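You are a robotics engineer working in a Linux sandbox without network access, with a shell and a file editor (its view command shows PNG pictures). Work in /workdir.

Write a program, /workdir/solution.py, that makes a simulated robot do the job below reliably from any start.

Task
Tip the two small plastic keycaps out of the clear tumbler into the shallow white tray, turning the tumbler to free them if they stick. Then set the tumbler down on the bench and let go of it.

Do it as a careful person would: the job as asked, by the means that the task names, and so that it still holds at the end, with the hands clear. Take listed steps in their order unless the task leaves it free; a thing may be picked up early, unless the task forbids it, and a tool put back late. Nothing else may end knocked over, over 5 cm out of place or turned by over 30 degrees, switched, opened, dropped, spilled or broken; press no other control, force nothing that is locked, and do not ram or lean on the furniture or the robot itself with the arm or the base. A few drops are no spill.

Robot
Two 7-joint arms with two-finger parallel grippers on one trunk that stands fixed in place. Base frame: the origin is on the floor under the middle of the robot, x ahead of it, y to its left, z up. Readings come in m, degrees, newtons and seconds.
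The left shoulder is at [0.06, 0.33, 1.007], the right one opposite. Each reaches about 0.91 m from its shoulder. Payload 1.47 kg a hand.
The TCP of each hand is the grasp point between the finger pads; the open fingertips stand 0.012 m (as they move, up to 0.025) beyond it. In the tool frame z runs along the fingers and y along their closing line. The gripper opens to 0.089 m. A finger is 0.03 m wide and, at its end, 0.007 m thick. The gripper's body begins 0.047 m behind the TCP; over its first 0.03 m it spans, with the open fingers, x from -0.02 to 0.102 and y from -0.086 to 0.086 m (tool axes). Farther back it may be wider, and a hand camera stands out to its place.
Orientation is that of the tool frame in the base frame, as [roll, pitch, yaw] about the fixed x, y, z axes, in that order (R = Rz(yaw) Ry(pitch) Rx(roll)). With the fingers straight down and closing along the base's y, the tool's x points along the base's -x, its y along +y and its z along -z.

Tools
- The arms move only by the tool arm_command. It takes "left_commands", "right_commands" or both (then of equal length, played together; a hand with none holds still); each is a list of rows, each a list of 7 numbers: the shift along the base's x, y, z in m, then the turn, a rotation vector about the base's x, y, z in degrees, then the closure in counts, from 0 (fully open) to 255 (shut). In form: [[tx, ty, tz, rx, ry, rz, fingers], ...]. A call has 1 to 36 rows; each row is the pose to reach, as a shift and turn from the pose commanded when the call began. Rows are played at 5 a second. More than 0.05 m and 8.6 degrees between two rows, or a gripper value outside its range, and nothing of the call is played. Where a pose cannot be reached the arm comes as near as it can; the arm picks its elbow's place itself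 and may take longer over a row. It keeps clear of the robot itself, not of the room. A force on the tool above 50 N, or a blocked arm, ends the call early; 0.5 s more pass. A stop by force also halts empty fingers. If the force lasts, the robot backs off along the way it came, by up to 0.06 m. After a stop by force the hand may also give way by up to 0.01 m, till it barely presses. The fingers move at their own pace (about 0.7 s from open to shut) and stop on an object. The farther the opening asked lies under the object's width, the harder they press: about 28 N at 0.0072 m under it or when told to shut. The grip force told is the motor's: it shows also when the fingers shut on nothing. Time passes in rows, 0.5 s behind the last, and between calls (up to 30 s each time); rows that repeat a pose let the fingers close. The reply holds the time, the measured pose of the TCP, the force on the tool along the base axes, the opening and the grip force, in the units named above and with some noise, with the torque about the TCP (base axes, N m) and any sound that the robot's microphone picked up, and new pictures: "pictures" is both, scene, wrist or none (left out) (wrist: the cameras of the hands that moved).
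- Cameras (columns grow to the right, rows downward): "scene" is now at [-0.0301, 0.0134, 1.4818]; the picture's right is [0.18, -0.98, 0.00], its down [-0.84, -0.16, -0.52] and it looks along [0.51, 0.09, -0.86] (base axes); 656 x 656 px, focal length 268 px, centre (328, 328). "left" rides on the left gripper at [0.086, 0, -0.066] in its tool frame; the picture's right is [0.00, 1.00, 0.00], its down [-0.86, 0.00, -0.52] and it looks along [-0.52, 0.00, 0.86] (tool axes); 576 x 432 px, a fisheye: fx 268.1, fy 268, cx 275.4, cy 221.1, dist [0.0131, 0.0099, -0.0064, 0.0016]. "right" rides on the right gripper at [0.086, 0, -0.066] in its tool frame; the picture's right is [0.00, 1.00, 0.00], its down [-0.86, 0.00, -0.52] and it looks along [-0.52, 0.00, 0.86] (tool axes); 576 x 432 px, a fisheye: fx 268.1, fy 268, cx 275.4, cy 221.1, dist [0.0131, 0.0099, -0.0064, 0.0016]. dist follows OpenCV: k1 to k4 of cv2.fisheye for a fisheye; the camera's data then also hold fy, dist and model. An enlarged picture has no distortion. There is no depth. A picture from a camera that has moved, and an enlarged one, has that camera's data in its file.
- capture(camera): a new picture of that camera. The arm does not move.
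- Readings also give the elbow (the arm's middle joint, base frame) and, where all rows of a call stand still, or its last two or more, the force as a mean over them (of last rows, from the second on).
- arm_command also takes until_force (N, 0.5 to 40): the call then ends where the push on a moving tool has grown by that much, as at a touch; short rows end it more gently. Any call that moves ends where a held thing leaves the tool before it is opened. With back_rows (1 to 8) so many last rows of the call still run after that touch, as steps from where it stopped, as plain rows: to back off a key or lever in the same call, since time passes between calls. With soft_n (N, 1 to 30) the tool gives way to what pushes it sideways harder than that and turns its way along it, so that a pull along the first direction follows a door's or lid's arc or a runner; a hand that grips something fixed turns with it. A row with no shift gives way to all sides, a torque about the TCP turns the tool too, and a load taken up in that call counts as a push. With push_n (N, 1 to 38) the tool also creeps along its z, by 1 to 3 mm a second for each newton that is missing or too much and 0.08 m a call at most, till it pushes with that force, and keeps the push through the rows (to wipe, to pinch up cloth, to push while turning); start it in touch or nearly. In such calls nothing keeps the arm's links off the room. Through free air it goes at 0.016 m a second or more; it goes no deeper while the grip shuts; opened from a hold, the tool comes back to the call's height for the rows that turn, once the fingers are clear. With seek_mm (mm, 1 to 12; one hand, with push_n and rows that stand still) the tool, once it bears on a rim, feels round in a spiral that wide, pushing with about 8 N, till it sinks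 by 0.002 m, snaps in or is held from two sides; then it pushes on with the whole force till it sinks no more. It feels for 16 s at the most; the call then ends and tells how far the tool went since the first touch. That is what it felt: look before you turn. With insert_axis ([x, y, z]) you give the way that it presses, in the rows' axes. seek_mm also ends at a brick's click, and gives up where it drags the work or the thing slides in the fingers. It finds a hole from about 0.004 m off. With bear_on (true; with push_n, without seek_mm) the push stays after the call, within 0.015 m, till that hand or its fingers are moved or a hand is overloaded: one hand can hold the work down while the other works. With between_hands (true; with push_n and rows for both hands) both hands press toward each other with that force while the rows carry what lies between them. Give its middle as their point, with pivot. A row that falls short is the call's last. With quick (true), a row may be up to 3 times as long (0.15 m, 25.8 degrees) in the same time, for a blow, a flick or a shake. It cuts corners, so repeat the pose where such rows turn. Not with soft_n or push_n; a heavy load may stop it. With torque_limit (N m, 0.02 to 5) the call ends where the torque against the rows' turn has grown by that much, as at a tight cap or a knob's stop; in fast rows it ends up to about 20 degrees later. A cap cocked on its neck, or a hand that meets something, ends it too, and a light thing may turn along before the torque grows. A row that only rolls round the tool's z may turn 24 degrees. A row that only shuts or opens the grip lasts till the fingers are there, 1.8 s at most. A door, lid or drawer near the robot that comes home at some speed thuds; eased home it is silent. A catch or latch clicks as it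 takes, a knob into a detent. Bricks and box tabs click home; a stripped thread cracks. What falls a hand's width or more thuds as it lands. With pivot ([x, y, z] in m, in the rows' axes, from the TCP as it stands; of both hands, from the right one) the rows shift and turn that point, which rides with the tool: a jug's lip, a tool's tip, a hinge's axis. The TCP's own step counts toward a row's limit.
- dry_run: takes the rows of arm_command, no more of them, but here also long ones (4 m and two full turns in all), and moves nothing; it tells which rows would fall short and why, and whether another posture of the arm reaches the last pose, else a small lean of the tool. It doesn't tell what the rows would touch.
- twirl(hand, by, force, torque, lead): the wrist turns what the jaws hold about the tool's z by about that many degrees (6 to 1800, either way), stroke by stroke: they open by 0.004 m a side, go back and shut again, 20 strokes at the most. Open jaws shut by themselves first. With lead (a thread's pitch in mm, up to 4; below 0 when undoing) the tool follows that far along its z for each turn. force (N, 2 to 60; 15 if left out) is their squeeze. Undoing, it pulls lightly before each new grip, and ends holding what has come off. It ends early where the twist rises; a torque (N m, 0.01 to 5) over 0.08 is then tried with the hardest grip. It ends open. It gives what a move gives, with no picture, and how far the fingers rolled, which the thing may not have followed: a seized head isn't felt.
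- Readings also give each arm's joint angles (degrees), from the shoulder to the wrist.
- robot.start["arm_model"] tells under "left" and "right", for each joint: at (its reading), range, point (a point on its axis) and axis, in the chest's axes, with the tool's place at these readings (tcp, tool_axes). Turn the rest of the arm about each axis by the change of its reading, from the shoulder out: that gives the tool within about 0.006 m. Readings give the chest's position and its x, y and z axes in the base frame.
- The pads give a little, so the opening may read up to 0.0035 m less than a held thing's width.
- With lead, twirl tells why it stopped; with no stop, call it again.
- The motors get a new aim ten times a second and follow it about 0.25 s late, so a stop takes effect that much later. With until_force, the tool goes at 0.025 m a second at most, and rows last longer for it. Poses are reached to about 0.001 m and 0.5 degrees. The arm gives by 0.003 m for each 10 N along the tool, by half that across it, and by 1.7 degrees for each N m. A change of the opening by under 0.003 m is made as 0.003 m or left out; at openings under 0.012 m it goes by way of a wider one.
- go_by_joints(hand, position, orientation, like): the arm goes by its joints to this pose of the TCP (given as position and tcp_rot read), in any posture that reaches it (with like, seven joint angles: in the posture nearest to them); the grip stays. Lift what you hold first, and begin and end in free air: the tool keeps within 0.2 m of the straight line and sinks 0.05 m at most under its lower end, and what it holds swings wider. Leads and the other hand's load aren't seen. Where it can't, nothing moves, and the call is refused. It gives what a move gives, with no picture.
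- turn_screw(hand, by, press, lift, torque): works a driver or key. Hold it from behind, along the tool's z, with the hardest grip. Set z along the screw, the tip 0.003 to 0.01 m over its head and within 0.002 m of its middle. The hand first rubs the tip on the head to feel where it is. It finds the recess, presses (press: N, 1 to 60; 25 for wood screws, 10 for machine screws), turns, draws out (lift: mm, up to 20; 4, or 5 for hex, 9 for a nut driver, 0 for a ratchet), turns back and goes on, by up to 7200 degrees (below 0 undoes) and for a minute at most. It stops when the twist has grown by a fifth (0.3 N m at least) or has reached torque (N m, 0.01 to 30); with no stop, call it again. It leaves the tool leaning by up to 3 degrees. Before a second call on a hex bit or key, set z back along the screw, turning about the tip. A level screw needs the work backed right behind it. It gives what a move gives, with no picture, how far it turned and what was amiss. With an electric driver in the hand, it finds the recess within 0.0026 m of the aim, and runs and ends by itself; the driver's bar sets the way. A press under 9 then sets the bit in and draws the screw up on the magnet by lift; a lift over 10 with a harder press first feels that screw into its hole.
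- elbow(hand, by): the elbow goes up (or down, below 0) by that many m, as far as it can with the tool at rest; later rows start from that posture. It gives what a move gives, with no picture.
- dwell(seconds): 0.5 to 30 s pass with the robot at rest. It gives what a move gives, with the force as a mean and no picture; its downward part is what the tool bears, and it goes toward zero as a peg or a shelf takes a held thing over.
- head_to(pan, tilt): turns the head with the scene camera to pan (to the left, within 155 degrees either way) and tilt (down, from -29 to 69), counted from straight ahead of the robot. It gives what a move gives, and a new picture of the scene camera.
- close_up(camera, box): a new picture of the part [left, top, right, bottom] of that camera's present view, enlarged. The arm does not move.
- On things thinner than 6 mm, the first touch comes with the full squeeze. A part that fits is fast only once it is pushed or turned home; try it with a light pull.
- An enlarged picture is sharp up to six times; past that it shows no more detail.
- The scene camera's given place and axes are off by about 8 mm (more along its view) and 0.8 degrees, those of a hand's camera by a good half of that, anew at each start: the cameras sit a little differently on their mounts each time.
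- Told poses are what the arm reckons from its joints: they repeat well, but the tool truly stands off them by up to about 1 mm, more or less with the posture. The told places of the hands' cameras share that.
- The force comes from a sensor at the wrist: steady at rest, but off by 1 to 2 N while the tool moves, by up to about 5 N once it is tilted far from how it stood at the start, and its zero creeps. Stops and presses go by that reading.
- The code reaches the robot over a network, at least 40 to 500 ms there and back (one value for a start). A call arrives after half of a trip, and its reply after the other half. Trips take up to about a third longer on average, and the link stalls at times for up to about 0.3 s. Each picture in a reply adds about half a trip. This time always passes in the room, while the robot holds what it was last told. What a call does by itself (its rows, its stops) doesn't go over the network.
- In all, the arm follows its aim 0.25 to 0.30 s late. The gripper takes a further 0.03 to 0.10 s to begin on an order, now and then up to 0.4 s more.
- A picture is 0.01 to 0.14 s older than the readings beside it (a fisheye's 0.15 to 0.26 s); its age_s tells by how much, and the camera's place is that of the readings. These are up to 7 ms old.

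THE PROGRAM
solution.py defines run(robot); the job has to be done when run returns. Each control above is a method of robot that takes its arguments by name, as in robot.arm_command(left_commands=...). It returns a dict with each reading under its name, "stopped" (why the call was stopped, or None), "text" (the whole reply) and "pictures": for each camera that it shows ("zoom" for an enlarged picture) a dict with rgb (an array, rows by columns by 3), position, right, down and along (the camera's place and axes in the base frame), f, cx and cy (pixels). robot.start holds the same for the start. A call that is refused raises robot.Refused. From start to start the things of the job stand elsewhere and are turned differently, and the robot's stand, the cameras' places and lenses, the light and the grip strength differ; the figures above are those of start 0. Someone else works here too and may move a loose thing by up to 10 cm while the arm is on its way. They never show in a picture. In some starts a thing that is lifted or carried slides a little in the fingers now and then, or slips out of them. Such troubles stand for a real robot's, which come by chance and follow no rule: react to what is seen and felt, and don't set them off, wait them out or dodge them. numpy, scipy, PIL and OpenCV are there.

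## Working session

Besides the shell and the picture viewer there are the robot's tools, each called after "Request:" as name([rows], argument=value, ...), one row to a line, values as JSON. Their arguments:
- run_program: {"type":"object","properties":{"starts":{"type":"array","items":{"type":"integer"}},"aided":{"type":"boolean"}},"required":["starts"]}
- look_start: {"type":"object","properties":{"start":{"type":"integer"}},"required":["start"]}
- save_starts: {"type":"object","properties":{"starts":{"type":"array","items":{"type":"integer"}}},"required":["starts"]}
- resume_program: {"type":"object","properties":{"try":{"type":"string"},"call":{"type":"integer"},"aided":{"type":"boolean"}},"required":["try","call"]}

Start 0 reads:
time_s: 0.0
left_position: [0.4235, 0.1845, 1.0419]
left_tcp_rot: [-180.0, 0.1, 179.9]
left_contact_force: [0.0, 0.0, 0.0]
left_ft_torque: [0.0, 0.0, 0.0]
left_gripper_width: 0.0887
left_finger_force: 0.1
left_joint angles: [64.6, -21.8, -36.1, 121.7, -13.0, 76.6, -146.5]
left_elbow: [0.058, 0.4059, 1.295]
right_position: [0.4512, -0.1041, 1.0483]
right_tcp_rot: [180.0, 0.0, 179.9]
right_contact_force: [0.0, 0.0, 0.0]
right_ft_torque: [0.0, 0.0, 0.0]
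right_gripper_width: 0.0887
right_finger_force: 0.0
right_joint angles: [31.1, -5.4, -1.0, 109.5, -0.1, 75.9, -149.9]
right_elbow: [0.081, -0.3179, 1.304]
chest position: [-0.0, 0.0003, 1.0069]
chest axes: [[1.0, -0.0004, 0.0], [0.0004, 1.0, 0.0], [0.0, 0.0, 1.0]]
head pan, tilt: [10.6, 59.0]
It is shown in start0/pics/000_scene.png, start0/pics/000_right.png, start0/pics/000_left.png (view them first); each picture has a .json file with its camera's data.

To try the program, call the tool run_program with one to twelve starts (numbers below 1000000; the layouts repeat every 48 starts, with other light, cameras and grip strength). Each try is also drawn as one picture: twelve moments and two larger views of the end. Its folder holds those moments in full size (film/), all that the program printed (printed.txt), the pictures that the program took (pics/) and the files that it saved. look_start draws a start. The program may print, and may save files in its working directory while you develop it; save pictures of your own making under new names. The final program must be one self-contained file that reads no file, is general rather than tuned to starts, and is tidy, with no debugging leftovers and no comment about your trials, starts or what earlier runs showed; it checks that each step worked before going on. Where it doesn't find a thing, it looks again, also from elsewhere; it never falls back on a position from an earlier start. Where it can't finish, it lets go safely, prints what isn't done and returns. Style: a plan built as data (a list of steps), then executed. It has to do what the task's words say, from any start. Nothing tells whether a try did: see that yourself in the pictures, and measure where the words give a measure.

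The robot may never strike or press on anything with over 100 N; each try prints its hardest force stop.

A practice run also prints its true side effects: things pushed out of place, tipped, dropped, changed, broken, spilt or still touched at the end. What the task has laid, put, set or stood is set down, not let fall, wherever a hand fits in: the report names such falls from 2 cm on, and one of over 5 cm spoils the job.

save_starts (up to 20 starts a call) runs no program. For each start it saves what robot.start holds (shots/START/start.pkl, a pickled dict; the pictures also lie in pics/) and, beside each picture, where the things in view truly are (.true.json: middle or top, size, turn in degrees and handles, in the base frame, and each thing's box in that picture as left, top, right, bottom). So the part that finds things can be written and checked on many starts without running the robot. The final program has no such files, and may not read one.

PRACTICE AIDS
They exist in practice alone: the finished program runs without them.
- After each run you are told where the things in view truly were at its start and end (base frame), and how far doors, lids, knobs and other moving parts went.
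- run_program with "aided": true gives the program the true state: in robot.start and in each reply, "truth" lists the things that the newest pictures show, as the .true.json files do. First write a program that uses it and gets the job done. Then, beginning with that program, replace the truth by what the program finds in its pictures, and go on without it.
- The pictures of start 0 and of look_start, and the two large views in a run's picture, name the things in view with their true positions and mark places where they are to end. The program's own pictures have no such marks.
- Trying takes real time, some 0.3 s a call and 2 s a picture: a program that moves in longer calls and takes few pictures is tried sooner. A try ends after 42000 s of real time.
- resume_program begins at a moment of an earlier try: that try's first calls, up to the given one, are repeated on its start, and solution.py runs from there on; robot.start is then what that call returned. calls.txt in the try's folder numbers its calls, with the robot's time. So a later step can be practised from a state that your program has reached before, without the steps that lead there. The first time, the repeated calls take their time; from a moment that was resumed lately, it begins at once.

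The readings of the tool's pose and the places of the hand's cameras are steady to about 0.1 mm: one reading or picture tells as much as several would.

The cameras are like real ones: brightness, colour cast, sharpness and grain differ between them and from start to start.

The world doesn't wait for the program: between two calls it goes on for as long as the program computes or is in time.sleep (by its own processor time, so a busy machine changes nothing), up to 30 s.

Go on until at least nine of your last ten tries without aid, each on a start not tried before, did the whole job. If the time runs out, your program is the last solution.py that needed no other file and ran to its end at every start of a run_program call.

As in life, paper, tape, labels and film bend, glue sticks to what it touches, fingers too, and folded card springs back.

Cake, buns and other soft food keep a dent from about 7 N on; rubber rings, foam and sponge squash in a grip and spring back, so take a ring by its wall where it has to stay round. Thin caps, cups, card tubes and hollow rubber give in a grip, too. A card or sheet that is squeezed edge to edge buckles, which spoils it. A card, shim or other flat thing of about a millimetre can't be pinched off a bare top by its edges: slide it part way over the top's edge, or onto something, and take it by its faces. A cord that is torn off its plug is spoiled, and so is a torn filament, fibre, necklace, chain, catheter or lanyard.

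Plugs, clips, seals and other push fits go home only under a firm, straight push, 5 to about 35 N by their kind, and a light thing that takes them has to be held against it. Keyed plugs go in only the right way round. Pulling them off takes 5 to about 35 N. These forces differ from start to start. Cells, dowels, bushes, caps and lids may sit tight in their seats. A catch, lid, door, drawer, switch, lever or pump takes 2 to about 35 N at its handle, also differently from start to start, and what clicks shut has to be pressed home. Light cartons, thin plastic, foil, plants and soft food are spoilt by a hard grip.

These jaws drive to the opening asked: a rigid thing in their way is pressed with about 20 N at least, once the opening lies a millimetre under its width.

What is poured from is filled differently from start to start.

```bash
cd /workdir; ls -laR . | head -50; cat start0/pics/*.json; nproc; python3 -c "import cv2, scipy, numpy; print(cv2.__version__, scipy.__version__, numpy.__version__)"
```

```text
.:
total 16
drwxr-xr-x  4 agent agent 4096 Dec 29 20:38 .
drwxr-xr-x 22 root  root  4096 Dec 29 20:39 ..
drwxr-xr-x  2 agent agent 4096 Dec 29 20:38 pics
drwxr-xr-x  3 agent agent 4096 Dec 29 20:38 start0

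./pics:
total 8
drwxr-xr-x 2 agent agent 4096 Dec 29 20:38 .
drwxr-xr-x 4 agent agent 4096 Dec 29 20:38 ..

./start0:
total 12
drwxr-xr-x 3 agent agent 4096 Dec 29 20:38 .
drwxr-xr-x 4 agent agent 4096 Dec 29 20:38 ..
drwxr-xr-x 2 agent agent 4096 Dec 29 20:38 pics

./start0/pics:
total 1280
drwxr-xr-x 2 agent agent   4096 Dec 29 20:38 .
drwxr-xr-x 3 agent agent   4096 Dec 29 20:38 ..
-rw-r--r-- 1 agent agent    270 Jan  1  1970 000_left.json
-rw-r--r-- 1 agent agent 299905 Jan  1  1970 000_left.png
-rw-r--r-- 1 agent agent    273 Jan  1  1970 000_right.json
-rw-r--r-- 1 agent agent 348364 Jan  1  1970 000_right.png
-rw-r--r-- 1 agent agent    198 Jan  1  1970 000_scene.json
-rw-r--r-- 1 agent agent 633164 Jan  1  1970 000_scene.png
{"position": [0.3372, 0.1849, 1.1071], "right": [0.0028, 1.0, 0.0001], "down": [0.8554, -0.0024, 0.518], "along": [0.518, -0.0013, -0.8554], "f": 268.1, "cx": 275.4, "cy": 221.1, "fy": 268.0, "dist": [0.0131, 0.0099, -0.0064, 0.0016], "model": "fisheye", "age_s": 0.227}{"position": [0.3653, -0.1032, 1.1149], "right": [0.002, 1.0, -0.0003], "down": [0.8557, -0.0015, 0.5176], "along": [0.5176, -0.0013, -0.8557], "f": 268.1, "cx": 275.4, "cy": 221.1, "fy": 268.0, "dist": [0.0131, 0.0099, -0.0064, 0.0016], "model": "fisheye", "age_s": 0.195}{"position": [-0.0301, 0.0134, 1.4818], "right": [0.1831, -0.9831, 0.0], "down": [-0.8425, -0.1569, -0.5153], "along": [0.5066, 0.0944, -0.857], "f": 267.8, "cx": 328.0, "cy": 328.0, "age_s": 0.114}2
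4.12.0 1.16.1 2.3.5
```

View /workdir/start0/pics/000_scene.png

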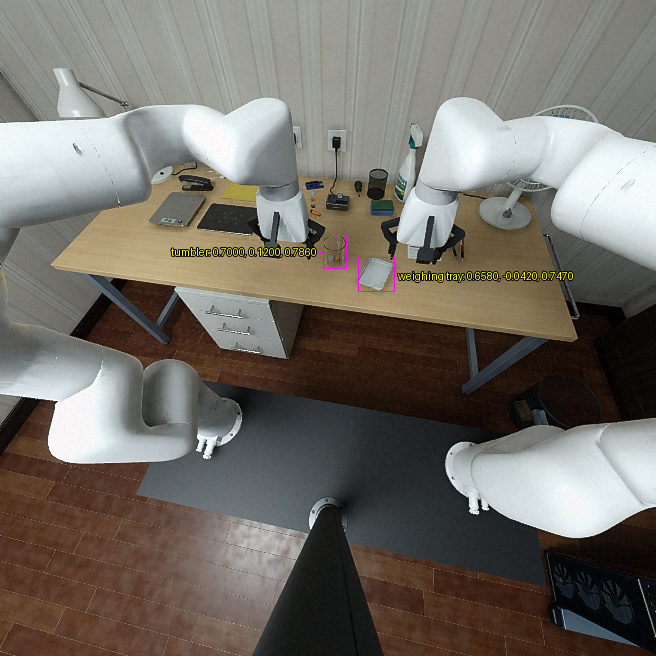

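View /workdir/start0/pics/000_right.png

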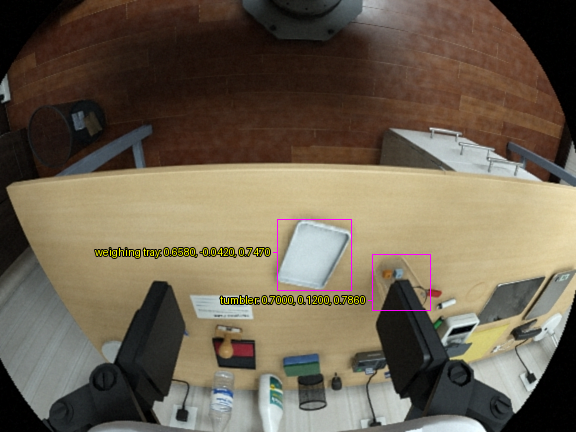

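View /workdir/start0/pics/000_left.png

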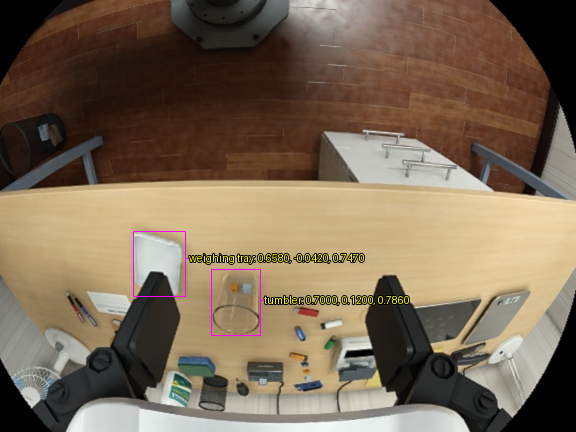

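Request:
save_starts(starts=[0,1,2,3,4,5,6,7,8,9,10,11,12,13,14,15,16,17,18,19])

```text
shots/0: start.pkl, pics/000_scene.true.json, pics/000_right.true.json, pics/000_left.true.json
shots/1: start.pkl, pics/000_scene.true.json, pics/000_right.true.json, pics/000_left.true.json
shots/2: start.pkl, pics/000_scene.true.json, pics/000_right.true.json, pics/000_left.true.json
shots/3: start.pkl, pics/000_scene.true.json, pics/000_right.true.json, pics/000_left.true.json
shots/4: start.pkl, pics/000_scene.true.json, pics/000_right.true.json, pics/000_left.true.json
shots/5: start.pkl, pics/000_scene.true.json, pics/000_right.true.json, pics/000_left.true.json
shots/6: start.pkl, pics/000_scene.true.json, pics/000_right.true.json, pics/000_left.true.json
shots/7: start.pkl, pics/000_scene.true.json, pics/000_right.true.json, pics/000_left.true.json
shots/8: start.pkl, pics/000_scene.true.json, pics/000_right.true.json, pics/000_left.true.json
shots/9: start.pkl, pics/000_scene.true.json, pics/000_right.true.json, pics/000_left.true.json
shots/10: start.pkl, pics/000_scene.true.json, pics/000_right.true.json, pics/000_left.true.json
shots/11: start.pkl, pics/000_scene.true.json, pics/000_right.true.json, pics/000_left.true.json
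shots/12: start.pkl, pics/000_scene.true.json, pics/000_right.true.json, pics/000_left.true.json
shots/13: start.pkl, pics/000_scene.true.json, pics/000_right.true.json, pics/000_left.true.json
shots/14: start.pkl, pics/000_scene.true.json, pics/000_right.true.json, pics/000_left.true.json
shots/15: start.pkl, pics/000_scene.true.json, pics/000_right.true.json, pics/000_left.true.json
shots/16: start.pkl, pics/000_scene.true.json, pics/000_right.true.json, pics/000_left.true.json
shots/17: start.pkl, pics/000_scene.true.json, pics/000_right.true.json, pics/000_left.true.json
shots/18: start.pkl, pics/000_scene.true.json, pics/000_right.true.json, pics/000_left.true.json
shots/19: start.pkl, pics/000_scene.true.json, pics/000_right.true.json, pics/000_left.true.json
```

```bash
cd /workdir; ls -R shots | head -30; cat shots/0/pics/*.true.json
```

```text
shots:
0
1
10
11
12
13
14
15
16
17
18
19
2
3
4
5
6
7
8
9

shots/0:
pics
start.pkl

shots/0/pics:
000_left.json
000_left.png
000_left.true.json
{"time_s": 0.0, "things": [{"name": "tumbler", "centre": [0.7, 0.12, 0.786], "size": [0.08, 0.078, 0.092], "yaw": 180.0, "tilt": 0, "foot_top_z": [0.74, 0.832], "box": [211, 269, 260, 335]}, {"name": "weighing tray", "centre": [0.658, -0.042, 0.747], "size": [0.135, 0.095, 0.014], "yaw": 164.0, "tilt": 0, "foot_top_z": [0.74, 0.754], "box": [133, 231, 185, 296]}]}{"time_s": 0.0, "things": [{"name": "tumbler", "centre": [0.7, 0.12, 0.786], "size": [0.08, 0.078, 0.092], "yaw": 180.0, "tilt": 0, "foot_top_z": [0.74, 0.832], "box": [372, 254, 430, 310]}, {"name": "weighing tray", "centre": [0.658, -0.042, 0.747], "size": [0.135, 0.095, 0.014], "yaw": 164.0, "tilt": 0, "foot_top_z": [0.74, 0.754], "box": [277, 219, 351, 290]}]}{"time_s": 0.0, "things": [{"name": "tumbler", "centre": [0.7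, 0.12, 0.786], "size": [0.08, 0.078, 0.092], "yaw": 180.0, "tilt": 0, "foot_top_z": [0.74, 0.832], "box": [323, 235, 346, 268]}, {"name": "weighing tray", "centre": [0.658, -0.042, 0.747], "size": [0.135, 0.095, 0.014], "yaw": 164.0, "tilt": 0, "foot_top_z": [0.74, 0.754], "box": [358, 257, 394, 291]}]}
```

```bash
cd /workdir; cat > show_truth.py <<'E'
import json,glob,pickle,sys
for s in sorted(int(p.split('/')[1]) for p in glob.glob('shots/*')):
    th={}
    for f in glob.glob(f'shots/{s}/pics/*.true.json'):
        for t in json.load(open(f))['things']: th[t['name']]=t
    st=pickle.load(open(f'shots/{s}/start.pkl','rb'))
    print(s,[(n,t['centre'],t['size'],t['yaw'],t['foot_top_z']) for n,t in sorted(th.items())], st['left_position'], st['right_position'])
E
python3 show_truth.py; python3 -c "
import pickle
st=pickle.load(open('shots/0/start.pkl','rb'))
for k,v in st.items():
    if k=='pictures':
        for c,p in v.items(): print(c,{a:(b if a!='rgb' else b.shape) for a,b in p.items()})
    else: print(k,repr(v))
"
```

```text
0 [('tumbler', [0.7, 0.12, 0.786], [0.08, 0.078, 0.092], 180.0, [0.74, 0.832]), ('weighing tray', [0.658, -0.042, 0.747], [0.135, 0.095, 0.014], 164.0, [0.74, 0.754])] [0.4235, 0.1845, 1.0419] [0.4512, -0.1041, 1.0483]
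1 [('tumbler', [0.7, 0.07, 0.786], [0.08, 0.078, 0.092], 180.0, [0.74, 0.832]), ('weighing tray', [0.582, -0.108, 0.747], [0.135, 0.095, 0.014], -72.0, [0.74, 0.754])] [0.4312, 0.1695, 1.0644] [0.436, -0.1555, 1.0627]
2 [('tumbler', [0.75, 0.17, 0.786], [0.08, 0.078, 0.092], 180.0, [0.74, 0.832]), ('weighing tray', [0.695, -0.224, 0.747], [0.135, 0.095, 0.014], 7.0, [0.74, 0.754])] [0.338, 0.6182, 1.1041] [0.3766, -0.1059, 1.1243]
3 [('tumbler', [0.7, 0.07, 0.786], [0.08, 0.078, 0.092], 180.0, [0.74, 0.832]), ('weighing tray', [0.662, -0.247, 0.747], [0.135, 0.095, 0.014], -53.0, [0.74, 0.754])] [0.3626, 0.1467, 1.1387] [0.4187, -0.1992, 1.0407]
4 [('tumbler', [0.7, 0.17, 0.786], [0.08, 0.078, 0.092], 180.0, [0.74, 0.832]), ('weighing tray', [0.595, -0.163, 0.747], [0.135, 0.095, 0.014], 91.0, [0.74, 0.754])] [0.3974, 0.237, 1.1116] [0.3788, -0.099, 1.0715]
5 [('tumbler', [0.7, 0.12, 0.786], [0.08, 0.078, 0.092], 180.0, [0.74, 0.832]), ('weighing tray', [0.668, -0.03, 0.747], [0.135, 0.095, 0.014], -161.0, [0.74, 0.754])] [0.4013, 0.2307, 1.0766] [0.3792, -0.0986, 1.0883]
6 [('tumbler', [0.7, 0.12, 0.786], [0.08, 0.078, 0.092], 180.0, [0.74, 0.832]), ('weighing tray', [0.689, -0.187, 0.747], [0.135, 0.095, 0.014], 57.0, [0.74, 0.754])] [0.4059, 0.222, 1.0624] [0.375, -0.1122, 1.0987]
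7 [('tumbler', [0.7, 0.07, 0.786], [0.08, 0.078, 0.092], 180.0, [0.74, 0.832]), ('weighing tray', [0.842, 0.05, 0.747], [0.135, 0.095, 0.014], -39.0, [0.74, 0.754])] [0.4151, 0.2061, 1.0859] [0.3774, -0.1043, 1.0656]
8 [('tumbler', [0.7, 0.17, 0.786], [0.08, 0.078, 0.092], 180.0, [0.74, 0.832]), ('weighing tray', [0.581, -0.2, 0.747], [0.135, 0.095, 0.014], -8.0, [0.74, 0.754])] [0.3334, 0.6228, 1.0999] [0.3701, -0.1279, 1.099]
9 [('tumbler', [0.75, 0.07, 0.786], [0.08, 0.078, 0.092], 180.0, [0.74, 0.832]), ('weighing tray', [0.625, -0.098, 0.747], [0.135, 0.095, 0.014], 164.0, [0.74, 0.754])] [0.4193, 0.1965, 1.0674] [0.367, -0.1359, 1.1036]
10 [('tumbler', [0.75, 0.12, 0.786], [0.08, 0.078, 0.092], 180.0, [0.74, 0.832]), ('weighing tray', [0.687, -0.057, 0.747], [0.135, 0.095, 0.014], -21.0, [0.74, 0.754])] [0.4217, 0.1909, 1.0496] [0.3652, -0.1412, 1.1274]
11 [('tumbler', [0.75, 0.07, 0.786], [0.08, 0.078, 0.092], 180.0, [0.74, 0.832]), ('weighing tray', [0.861, -0.099, 0.747], [0.135, 0.095, 0.014], -91.0, [0.74, 0.754])] [0.4619, 0.205, 1.0507] [0.3613, -0.1504, 1.1272]
12 [('tumbler', [0.7, 0.12, 0.786], [0.08, 0.078, 0.092], 180.0, [0.74, 0.832]), ('weighing tray', [0.86, -0.058, 0.747], [0.135, 0.095, 0.014], 175.0, [0.74, 0.754])] [0.3543, 0.168, 1.1073] [0.3678, -0.1358, 1.0778]
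13 [('tumbler', [0.7, 0.12, 0.786], [0.08, 0.078, 0.092], 180.0, [0.74, 0.832]), ('weighing tray', [0.788, -0.05, 0.747], [0.135, 0.095, 0.014], -139.0, [0.74, 0.754])] [0.3616, 0.1501, 1.1314] [0.3815, -0.0902, 1.1081]
14 [('tumbler', [0.7, 0.07, 0.786], [0.08, 0.078, 0.092], 180.0, [0.74, 0.832]), ('weighing tray', [0.68, -0.2, 0.747], [0.135, 0.095, 0.014], -115.0, [0.74, 0.754])] [0.3528, 0.1697, 1.1384] [0.4343, -0.1587, 1.0399]
15 [('tumbler', [0.7, 0.02, 0.786], [0.08, 0.078, 0.092], 180.0, [0.74, 0.832]), ('weighing tray', [0.905, -0.097, 0.747], [0.135, 0.095, 0.014], -75.0, [0.74, 0.754])] [0.3768, 0.1071, 1.0942] [0.4276, -0.1794, 1.0655]
16 [('tumbler', [0.7, 0.12, 0.786], [0.08, 0.078, 0.092], 180.0, [0.74, 0.832]), ('weighing tray', [0.56, -0.094, 0.747], [0.135, 0.095, 0.014], 158.0, [0.74, 0.754])] [0.3411, 0.1923, 1.1449] [0.3809, -0.0907, 1.0682]
17 [('tumbler', [0.7, 0.17, 0.786], [0.08, 0.078, 0.092], 180.0, [0.74, 0.832]), ('weighing tray', [0.568, -0.076, 0.747], [0.135, 0.095, 0.014], -32.0, [0.74, 0.754])] [0.3262, 0.2169, 1.145] [0.3749, -0.1124, 1.076]
18 [('tumbler', [0.7, 0.17, 0.786], [0.08, 0.078, 0.092], 180.0, [0.74, 0.832]), ('weighing tray', [0.581, -0.092, 0.747], [0.135, 0.095, 0.014], 55.0, [0.74, 0.754])] [0.3568, 0.1616, 1.1425] [0.4484, -0.1136, 1.0359]
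19 [('tumbler', [0.75, 0.07, 0.786], [0.08, 0.078, 0.092], 180.0, [0.74, 0.832]), ('weighing tray', [0.736, -0.072, 0.747], [0.135, 0.095, 0.014], -73.0, [0.74, 0.754])] [0.4524, 0.2299, 1.0414] [0.4138, -0.2072, 1.0847]
stopped None
text 'time_s: 0.0\nleft_position: [0.4235, 0.1845, 1.0419]\nleft_tcp_rot: [-180.0, 0.1, 179.9]\nleft_contact_force: [0.0, 0.0, 0.0]\nleft_ft_torque: [0.0, 0.0, 0.0]\nleft_gripper_width: 0.0887\nleft_finger_force: 0.1\nleft_joint angles: [64.6, -21.8, -36.1, 121.7, -13.0, 76.6, -146.5]\nleft_elbow: [0.058, 0.4059, 1.295]\nright_position: [0.4512, -0.1041, 1.0483]\nright_tcp_rot: [180.0, 0.0, 179.9]\nright_contact_force: [0.0, 0.0, 0.0]\nright_ft_torque: [0.0, 0.0, 0.0]\nright_gripper_width: 0.0887\nright_finger_force: 0.0\nright_joint angles: [31.1, -5.4, -1.0, 109.5, -0.1, 75.9, -149.9]\nright_elbow: [0.081, -0.3179, 1.304]\nchest position: [-0.0, 0.0003, 1.0069]\nchest axes: [[1.0, -0.0004, 0.0], [0.0004, 1.0, 0.0], [0.0, 0.0, 1.0]]\nhead pan, tilt: [10.6, 59.0]'
time_s 0.0
left_position [0.4235, 0.1845, 1.0419]
left_tcp_rot [-180.0, 0.1, 179.9]
left_contact_force [0.0, 0.0, 0.0]
left_ft_torque [0.0, 0.0, 0.0]
left_gripper_width 0.0887
left_finger_force 0.1
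left_joint angles [64.6, -21.8, -36.1, 121.7, -13.0, 76.6, -146.5]
left_elbow [0.058, 0.4059, 1.295]
right_position [0.4512, -0.1041, 1.0483]
right_tcp_rot [180.0, 0.0, 179.9]
right_contact_force [0.0, 0.0, 0.0]
right_ft_torque [0.0, 0.0, 0.0]
right_gripper_width 0.0887
right_finger_force 0.0
right_joint angles [31.1, -5.4, -1.0, 109.5, -0.1, 75.9, -149.9]
right_elbow [0.081, -0.3179, 1.304]
chest position [-0.0, 0.0003, 1.0069]
chest axes [[1.0, -0.0004, 0.0], [0.0004, 1.0, 0.0], [0.0, 0.0, 1.0]]
head pan, tilt [10.6, 59.0]
scene {'position': array([-0.0301,  0.0134,  1.4818]), 'right': array([ 0.1831, -0.9831,  0.    ]), 'down': array([-0.8425, -0.1569, -0.5153]), 'along': array([ 0.5066,  0.0944, -0.857 ]), 'f': 267.8, 'cx': 328.0, 'cy': 328.0, 'age_s': 0.114, 'rgb': (656, 656, 3)}
right {'position': array([ 0.3653, -0.1032,  1.1149]), 'right': array([ 2.e-03,  1.e+00, -3.e-04]), 'down': array([ 0.8557, -0.0015,  0.5176]), 'along': array([ 0.5176, -0.0013, -0.8557]), 'f': 268.1, 'cx': 275.4, 'cy': 221.1, 'fy': 268.0, 'dist': array([ 0.0131,  0.0099, -0.0064,  0.0016]), 'model': 'fisheye', 'age_s': 0.195, 'rgb': (432, 576, 3)}
left {'position': array([0.3372, 0.1849, 1.1071]), 'right': array([2.8e-03, 1.0e+00, 1.0e-04]), 'down': array([ 0.8554, -0.0024,  0.518 ]), 'along': array([ 0.518 , -0.0013, -0.8554]), 'f': 268.1, 'cx': 275.4, 'cy': 221.1, 'fy': 268.0, 'dist': array([ 0.0131,  0.0099, -0.0064,  0.0016]), 'model': 'fisheye', 'age_s': 0.227, 'rgb': (432, 576, 3)}
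arm_model {'left': {'at': [64.58, -21.78, -36.09, 121.66, -13.04, 76.55, -146.49], 'range': [[-175.0, 175.0], [-116.0, 118.0], [-175.0, 175.0], [-3.0, 181.0], [-175.0, 175.0], [-95.0, 178.0], [-175.0, 175.0]], 'point': [[0.06, 0.33, 0.0], [0.06, 0.33, 0.0], [0.0133, 0.4282, 0.2721], [0.0582, 0.4059, 0.2878], [0.36, 0.2266, 0.2818], [0.36, 0.2266, 0.2818], [0.4235, 0.1846, 0.1848]], 'axis': [[0.0, 0.0, -1.0], [0.9032, 0.4292, 0.0], [0.1593, -0.3352, -0.9286], [0.4951, 0.8409, -0.2186], [-0.8106, 0.5376, 0.2321], [0.5529, 0.8333, 0.0009], [-0.0009, -0.0005, 1.0]], 'slides': [False, False, False, False, False, False, False], 'tcp': [0.4236, 0.1847, 0.035], 'tool_axes': [[-1.0, 0.001, -0.0009], [0.001, 1.0, 0.0005], [0.0009, 0.0005, -1.0]]}, 'right': {'at': [31.05, -5.4, -0.97, 109.53, -0.11, 75.87, -149.86], 'range': [[-175.0, 175.0], [-116.0, 118.0], [-175.0, 175.0], [-3.0, 181.0], [-175.0, 175.0], [-95.0, 178.0], [-175.0, 175.0]], 'point': [[0.06, -0.33, 0.0], [0.06, -0.33, 0.0], [0.0364, -0.3442, 0.2917], [0.0816, -0.318, 0.2966], [0.3853, -0.142, 0.2882], [0.3853, -0.142, 0.2882], [0.4511, -0.1039, 0.1912]], 'axis': [[0.0, 0.0, 1.0], [-0.5158, 0.8567, 0.0], [-0.0807, -0.0486, 0.9956], [-0.5013, 0.8653, 0.0016], [0.8389, 0.4865, -0.2442], [-0.5018, 0.865, -0.0003], [0.0001, -0.0003, -1.0]], 'slides': [False, False, False, False, False, False, False], 'tcp': [0.4511, -0.104, 0.0414], 'tool_axes': [[-1.0, 0.0005, -0.0001], [0.0005, 1.0, -0.0003], [0.0001, -0.0003, -1.0]]}}
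```

```bash
cd /workdir; mkdir -p view; python3 -c "
from PIL import Image
for k in range(0,20,4):
    W=Image.new('RGB',(656*2,500*2))
    for i in range(4):
        im=Image.open(f'shots/{k+i}/pics/000_scene.png').crop((0,0,656,500))
        W.paste(im,((i%2)*656,(i//2)*500))
    W.save(f'view/sc{k}.png')
"
```

```text
(no output)
```

View /workdir/view/sc0.png

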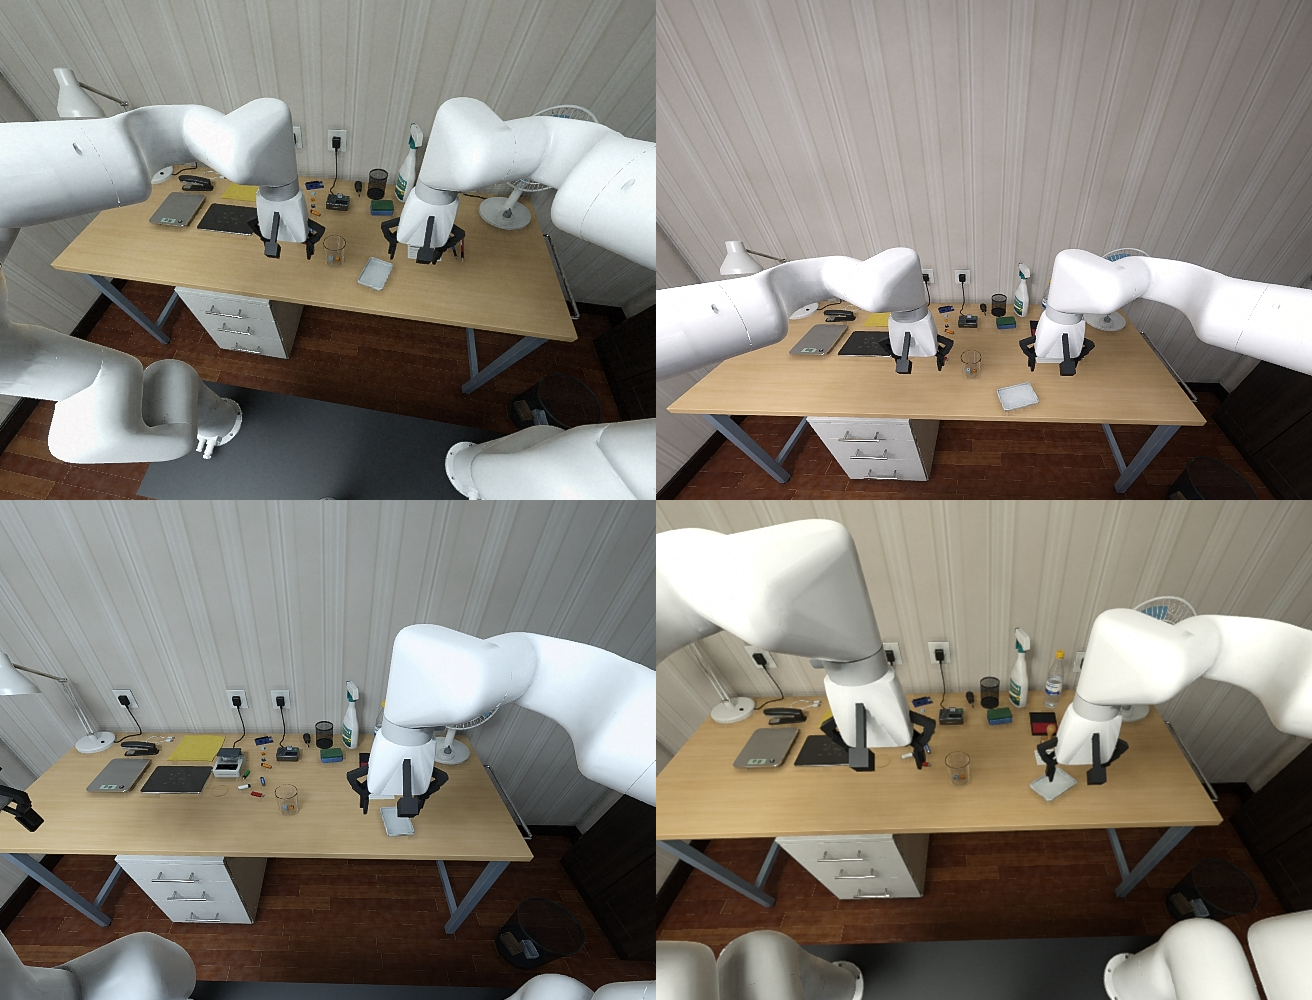

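View /workdir/view/sc12.png

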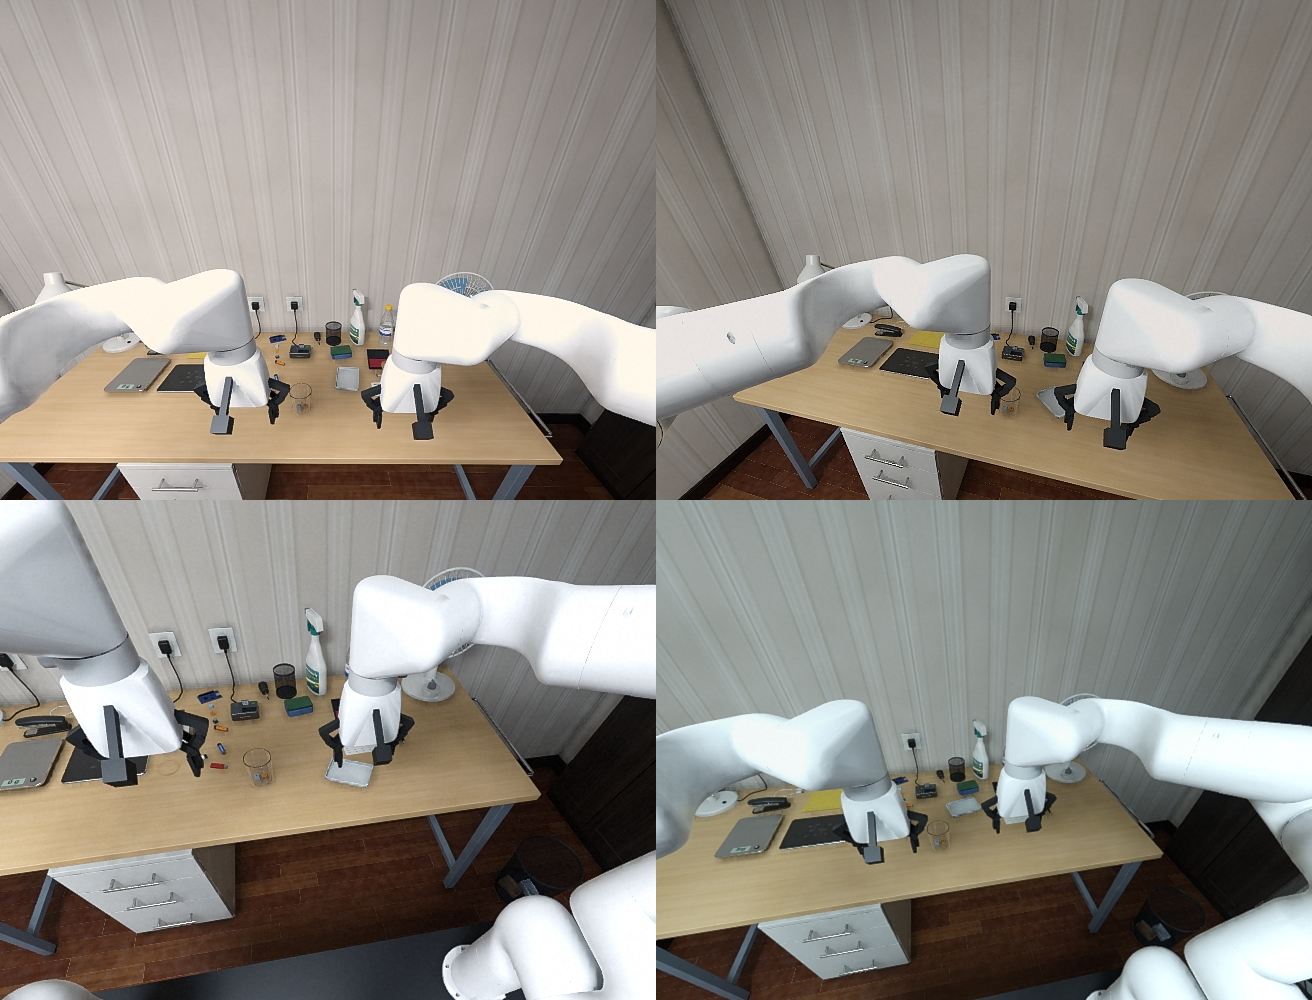

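```bash
cd /workdir; cat > solution.py <<'E'
import numpy as np, cv2
from scipy.spatial.transform import Rotation as Rot
def rot(r): return Rot.from_euler('xyz', r, degrees=True)
def run(robot):
    st=robot.start
    print(st.get('truth'))
    p=np.array(st['left_position']); R=rot(st['left_tcp_rot'])
    def go(pt,Rt,g=0):
        nonlocal p,R
        d=np.array(pt)-p; rv=(Rt*R.inv()).as_rotvec(degrees=True)
        n=int(max(np.linalg.norm(d)/0.04,np.linalg.norm(rv)/7,1))+1
        rows=[list(d*k/n)+list(rv*k/n)+[g] for k in range(1,n+1)]
        r=robot.arm_command(left_commands=rows+[rows[-1]]*2,pictures='wrist')
        print(r['text'])
        p=np.array(pt);R=Rt
        return r
    go([0.62,0.12,0.92],rot([180,0,180]))
    r=robot.close_up(camera='left',box=[175,120,375,320]); print(r['text'], {k:v for k,v in r['pictures']['zoom'].items() if k!='rgb'})
    go([0.58,0.12,0.83],Rot.from_euler('y',-45,degrees=True)*rot([180,0,180]))
    r=robot.close_up(camera='left',box=[175,120,375,320])
    r=robot.close_up(camera='scene',box=[290,200,420,330])
    r=robot.close_up(camera='right',box=[260,190,400,330])
E
```

```text
(no output)
```

Request:
run_program(starts=[0], aided=true)

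```text
start 0: the program ran to its end; ended at 7 s after 6 calls; force stops 0; side effects: none; picture: runs/002_start0/film.png
truly, at the start (base frame, m): tumbler middle [0.7, 0.12, 0.786], turned 180.0 degrees; weighing tray middle [0.658, -0.042, 0.747], turned 164.0 degrees
truly, at the end (base frame, m): tumbler middle [0.7, 0.12, 0.786], turned 180.0 degrees; weighing tray middle [0.658, -0.042, 0.747], turned 164.0 degrees; usb stick middle [0.78, 0.25, 0.744], turned -108.0 degrees; blue rechargeable battery middle [0.859, 0.243, 0.747], turned 110.0 degrees; white rechargeable battery middle [0.824, 0.311, 0.747], turned -160.0 degrees; green rechargeable battery middle [0.901, 0.321, 0.747], turned -105.0 degrees; orange rechargeable battery middle [0.966, 0.247, 0.747], turned -25.0 degrees; returns card middle [0.805, -0.22, 0.74], turned -88.0 degrees
[{'name': 'tumbler', 'centre': [0.7, 0.12, 0.786], 'size': [0.08, 0.078, 0.092], 'yaw': 180.0, 'tilt': 0, 'foot_top_z': [0.74, 0.832]}, {'name': 'weighing tray', 'centre': [0.658, -0.042, 0.747], 'size': [0.135, 0.095, 0.014], 'yaw': 164.0, 'tilt': 0, 'foot_top_z': [0.74, 0.754]}]
time_s: 2.5
left_position: [0.6199, 0.1199, 0.9199]
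left_tcp_rot: [-180.0, 0.0, 179.9]
left_contact_force: [0.0, 0.1, -0.1]
left_mean force: [0.51, -0.27, -0.27]
left_ft_torque: [-0.01, 0.0, 0.0]
left_gripper_width: 0.0887
left_finger_force: 0.0
left_joint angles: [51.3, 32.9, -40.1, 87.7, 22.2, 67.6, -173.0]
left_elbow: [0.2071, 0.201, 1.231]
right_position: [0.4512, -0.1042, 1.0483]
right_tcp_rot: [180.0, 0.0, 179.9]
right_contact_force: [0.0, 0.0, -0.1]
right_mean force: [-0.08, 0.06, -0.15]
right_ft_torque: [0.0, -0.01, 0.0]
right_gripper_width: 0.0887
right_finger_force: 0.1
right_joint angles: [31.0, -5.4, -1.0, 109.6, -0.1, 75.9, -149.9]
right_elbow: [0.081, -0.3179, 1.304]
left joints allow a turn about the tool's z of: [10.0, -360.0]
chest position: [-0.0, 0.0003, 1.0069]
chest axes: [[1.0, 0.0, 0.0], [0.0, 1.0, 0.0], [0.0, 0.0, 1.0]]
head pan, tilt: [10.6, 59.0]
2.62 times; it has an f, cx and cy of its own {'position': array([0.5334, 0.12  , 0.9856]), 'right': array([ 2.2e-03,  1.0e+00, -5.0e-04]), 'down': array([ 0.8555, -0.0017,  0.5178]), 'along': array([ 0.5178, -0.0016, -0.8555]), 'f': 701.8, 'cx': 289.2, 'cy': 291.3, 'age_s': 0.245}
time_s: 5.5
left_position: [0.58, 0.1201, 0.8305]
left_tcp_rot: [179.8, 44.9, 179.8]
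left_contact_force: [0.0, 0.1, -0.2]
left_mean force: [-0.1, 0.03, 0.19]
left_ft_torque: [0.01, -0.04, 0.0]
left_gripper_width: 0.0887
left_finger_force: 0.1
left_joint angles: [78.2, 33.7, -50.5, 138.7, 8.1, -18.2, -147.2]
left_elbow: [0.1391, 0.152, 1.2319]
right_position: [0.4511, -0.1041, 1.0483]
right_tcp_rot: [180.0, 0.0, 179.9]
right_contact_force: [0.2, 0.1, 0.0]
right_mean force: [0.13, 0.2, -0.07]
right_ft_torque: [-0.02, 0.03, 0.0]
right_gripper_width: 0.0887
right_finger_force: 0.1
right_joint angles: [31.0, -5.4, -1.0, 109.6, -0.1, 75.9, -149.9]
right_elbow: [0.081, -0.3179, 1.304]
left joints allow a turn about the tool's z of: [150.0, -360.0]
chest position: [-0.0, 0.0003, 1.0069]
chest axes: [[1.0, 0.0, 0.0], [0.0, 1.0, 0.0], [0.0, 0.0, 1.0]]
head pan, tilt: [10.6, 59.0]
```

```bash
cd /workdir; ls -R runs/002_start0; cat runs/002_start0/calls.txt
```

```text
runs/002_start0:
calls.txt
film
film.png
pics
printed.txt
solution.py

runs/002_start0/film:
00_0s.png
01_0s.png
02_0s.png
03_6s.png
04_6s.png
05_6s.png
06_6s.png
07_6s.png
08_6s.png
09_7s.png
10_7s.png
11_7s.png

runs/002_start0/pics:
000_left.json
000_left.png
000_right.json
000_right.png
000_scene.json
000_scene.png
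001_left.json
001_left.png
002_zoom.json
002_zoom.png
003_left.json
003_left.png
005_zoom.json
005_zoom.png
006_zoom.json
006_zoom.png
007_zoom.json
007_zoom.png
1 2.5 s arm_command
2 2.8 s close_up
3 5.5 s arm_command
4 5.8 s close_up
5 6.2 s close_up
6 6.5 s close_up
```

View /workdir/runs/002_start0/film.png

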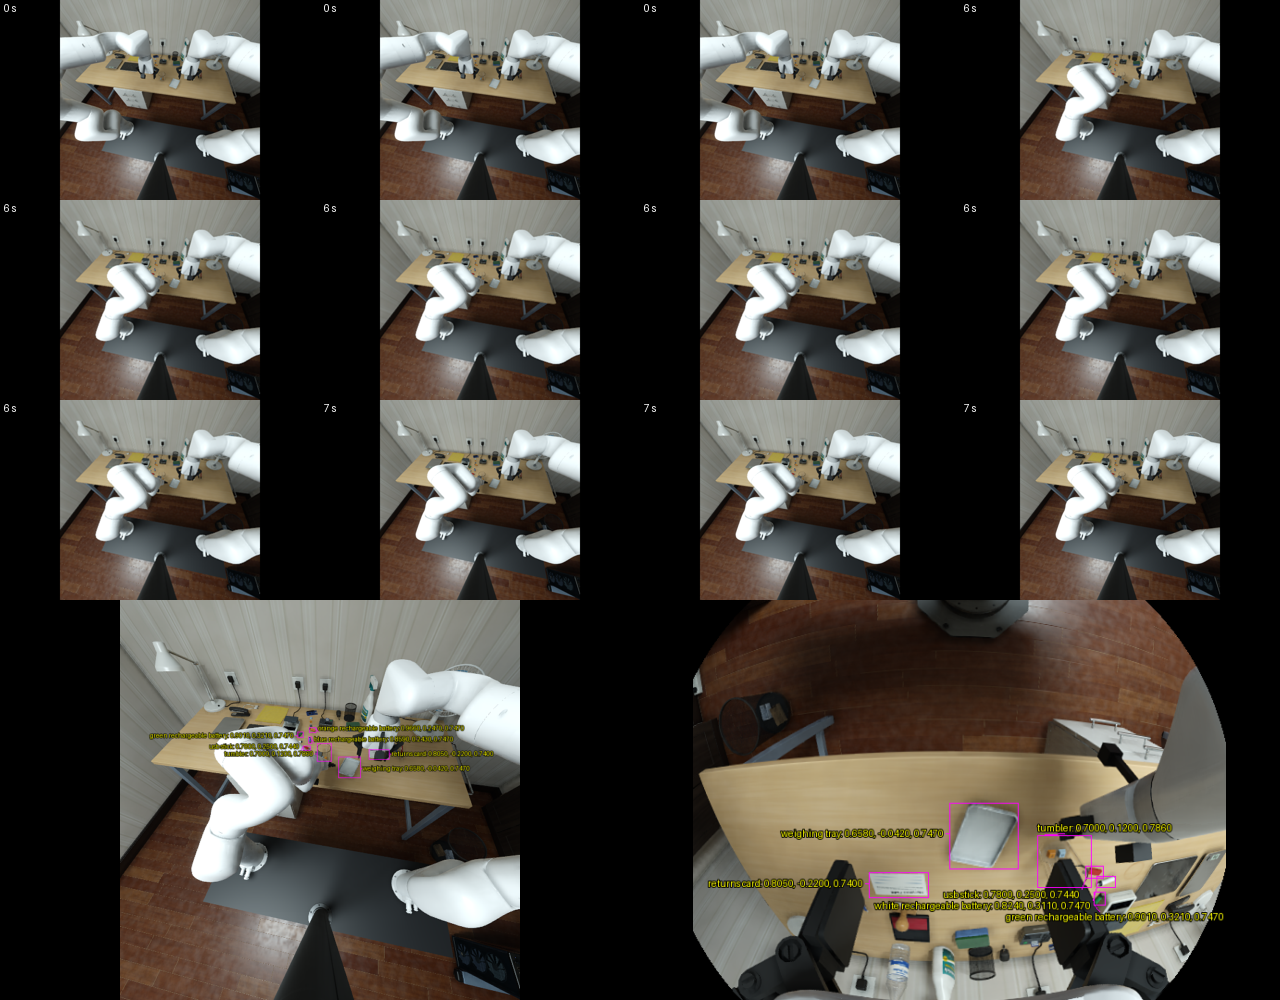

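```bash
cd /workdir; cat > mont.py <<'E'
import sys
from PIL import Image, ImageDraw
def mont(files,out,cols=3,w=None):
    ims=[Image.open(f).convert('RGB') for f in files]
    if w: ims=[i.resize((w,int(i.height*w/i.width))) for i in ims]
    W=max(i.width for i in ims);H=max(i.height for i in ims)
    rows=(len(ims)+cols-1)//cols
    M=Image.new('RGB',(W*cols,H*rows))
    for k,(i,f) in enumerate(zip(ims,files)):
        ImageDraw.Draw(i).text((3,3),'/'.join(f.split('/')[-3:]),fill=(255,255,0))
        M.paste(i,((k%cols)*W,(k//cols)*H))
    M.save(out)
if __name__=='__main__':
    mont(sys.argv[4:],sys.argv[1],int(sys.argv[2]),int(sys.argv[3]) or None)
E
python3 mont.py view/a.png 3 0 runs/002_start0/pics/00[1-7]*.png
```

```text
(no output)
```

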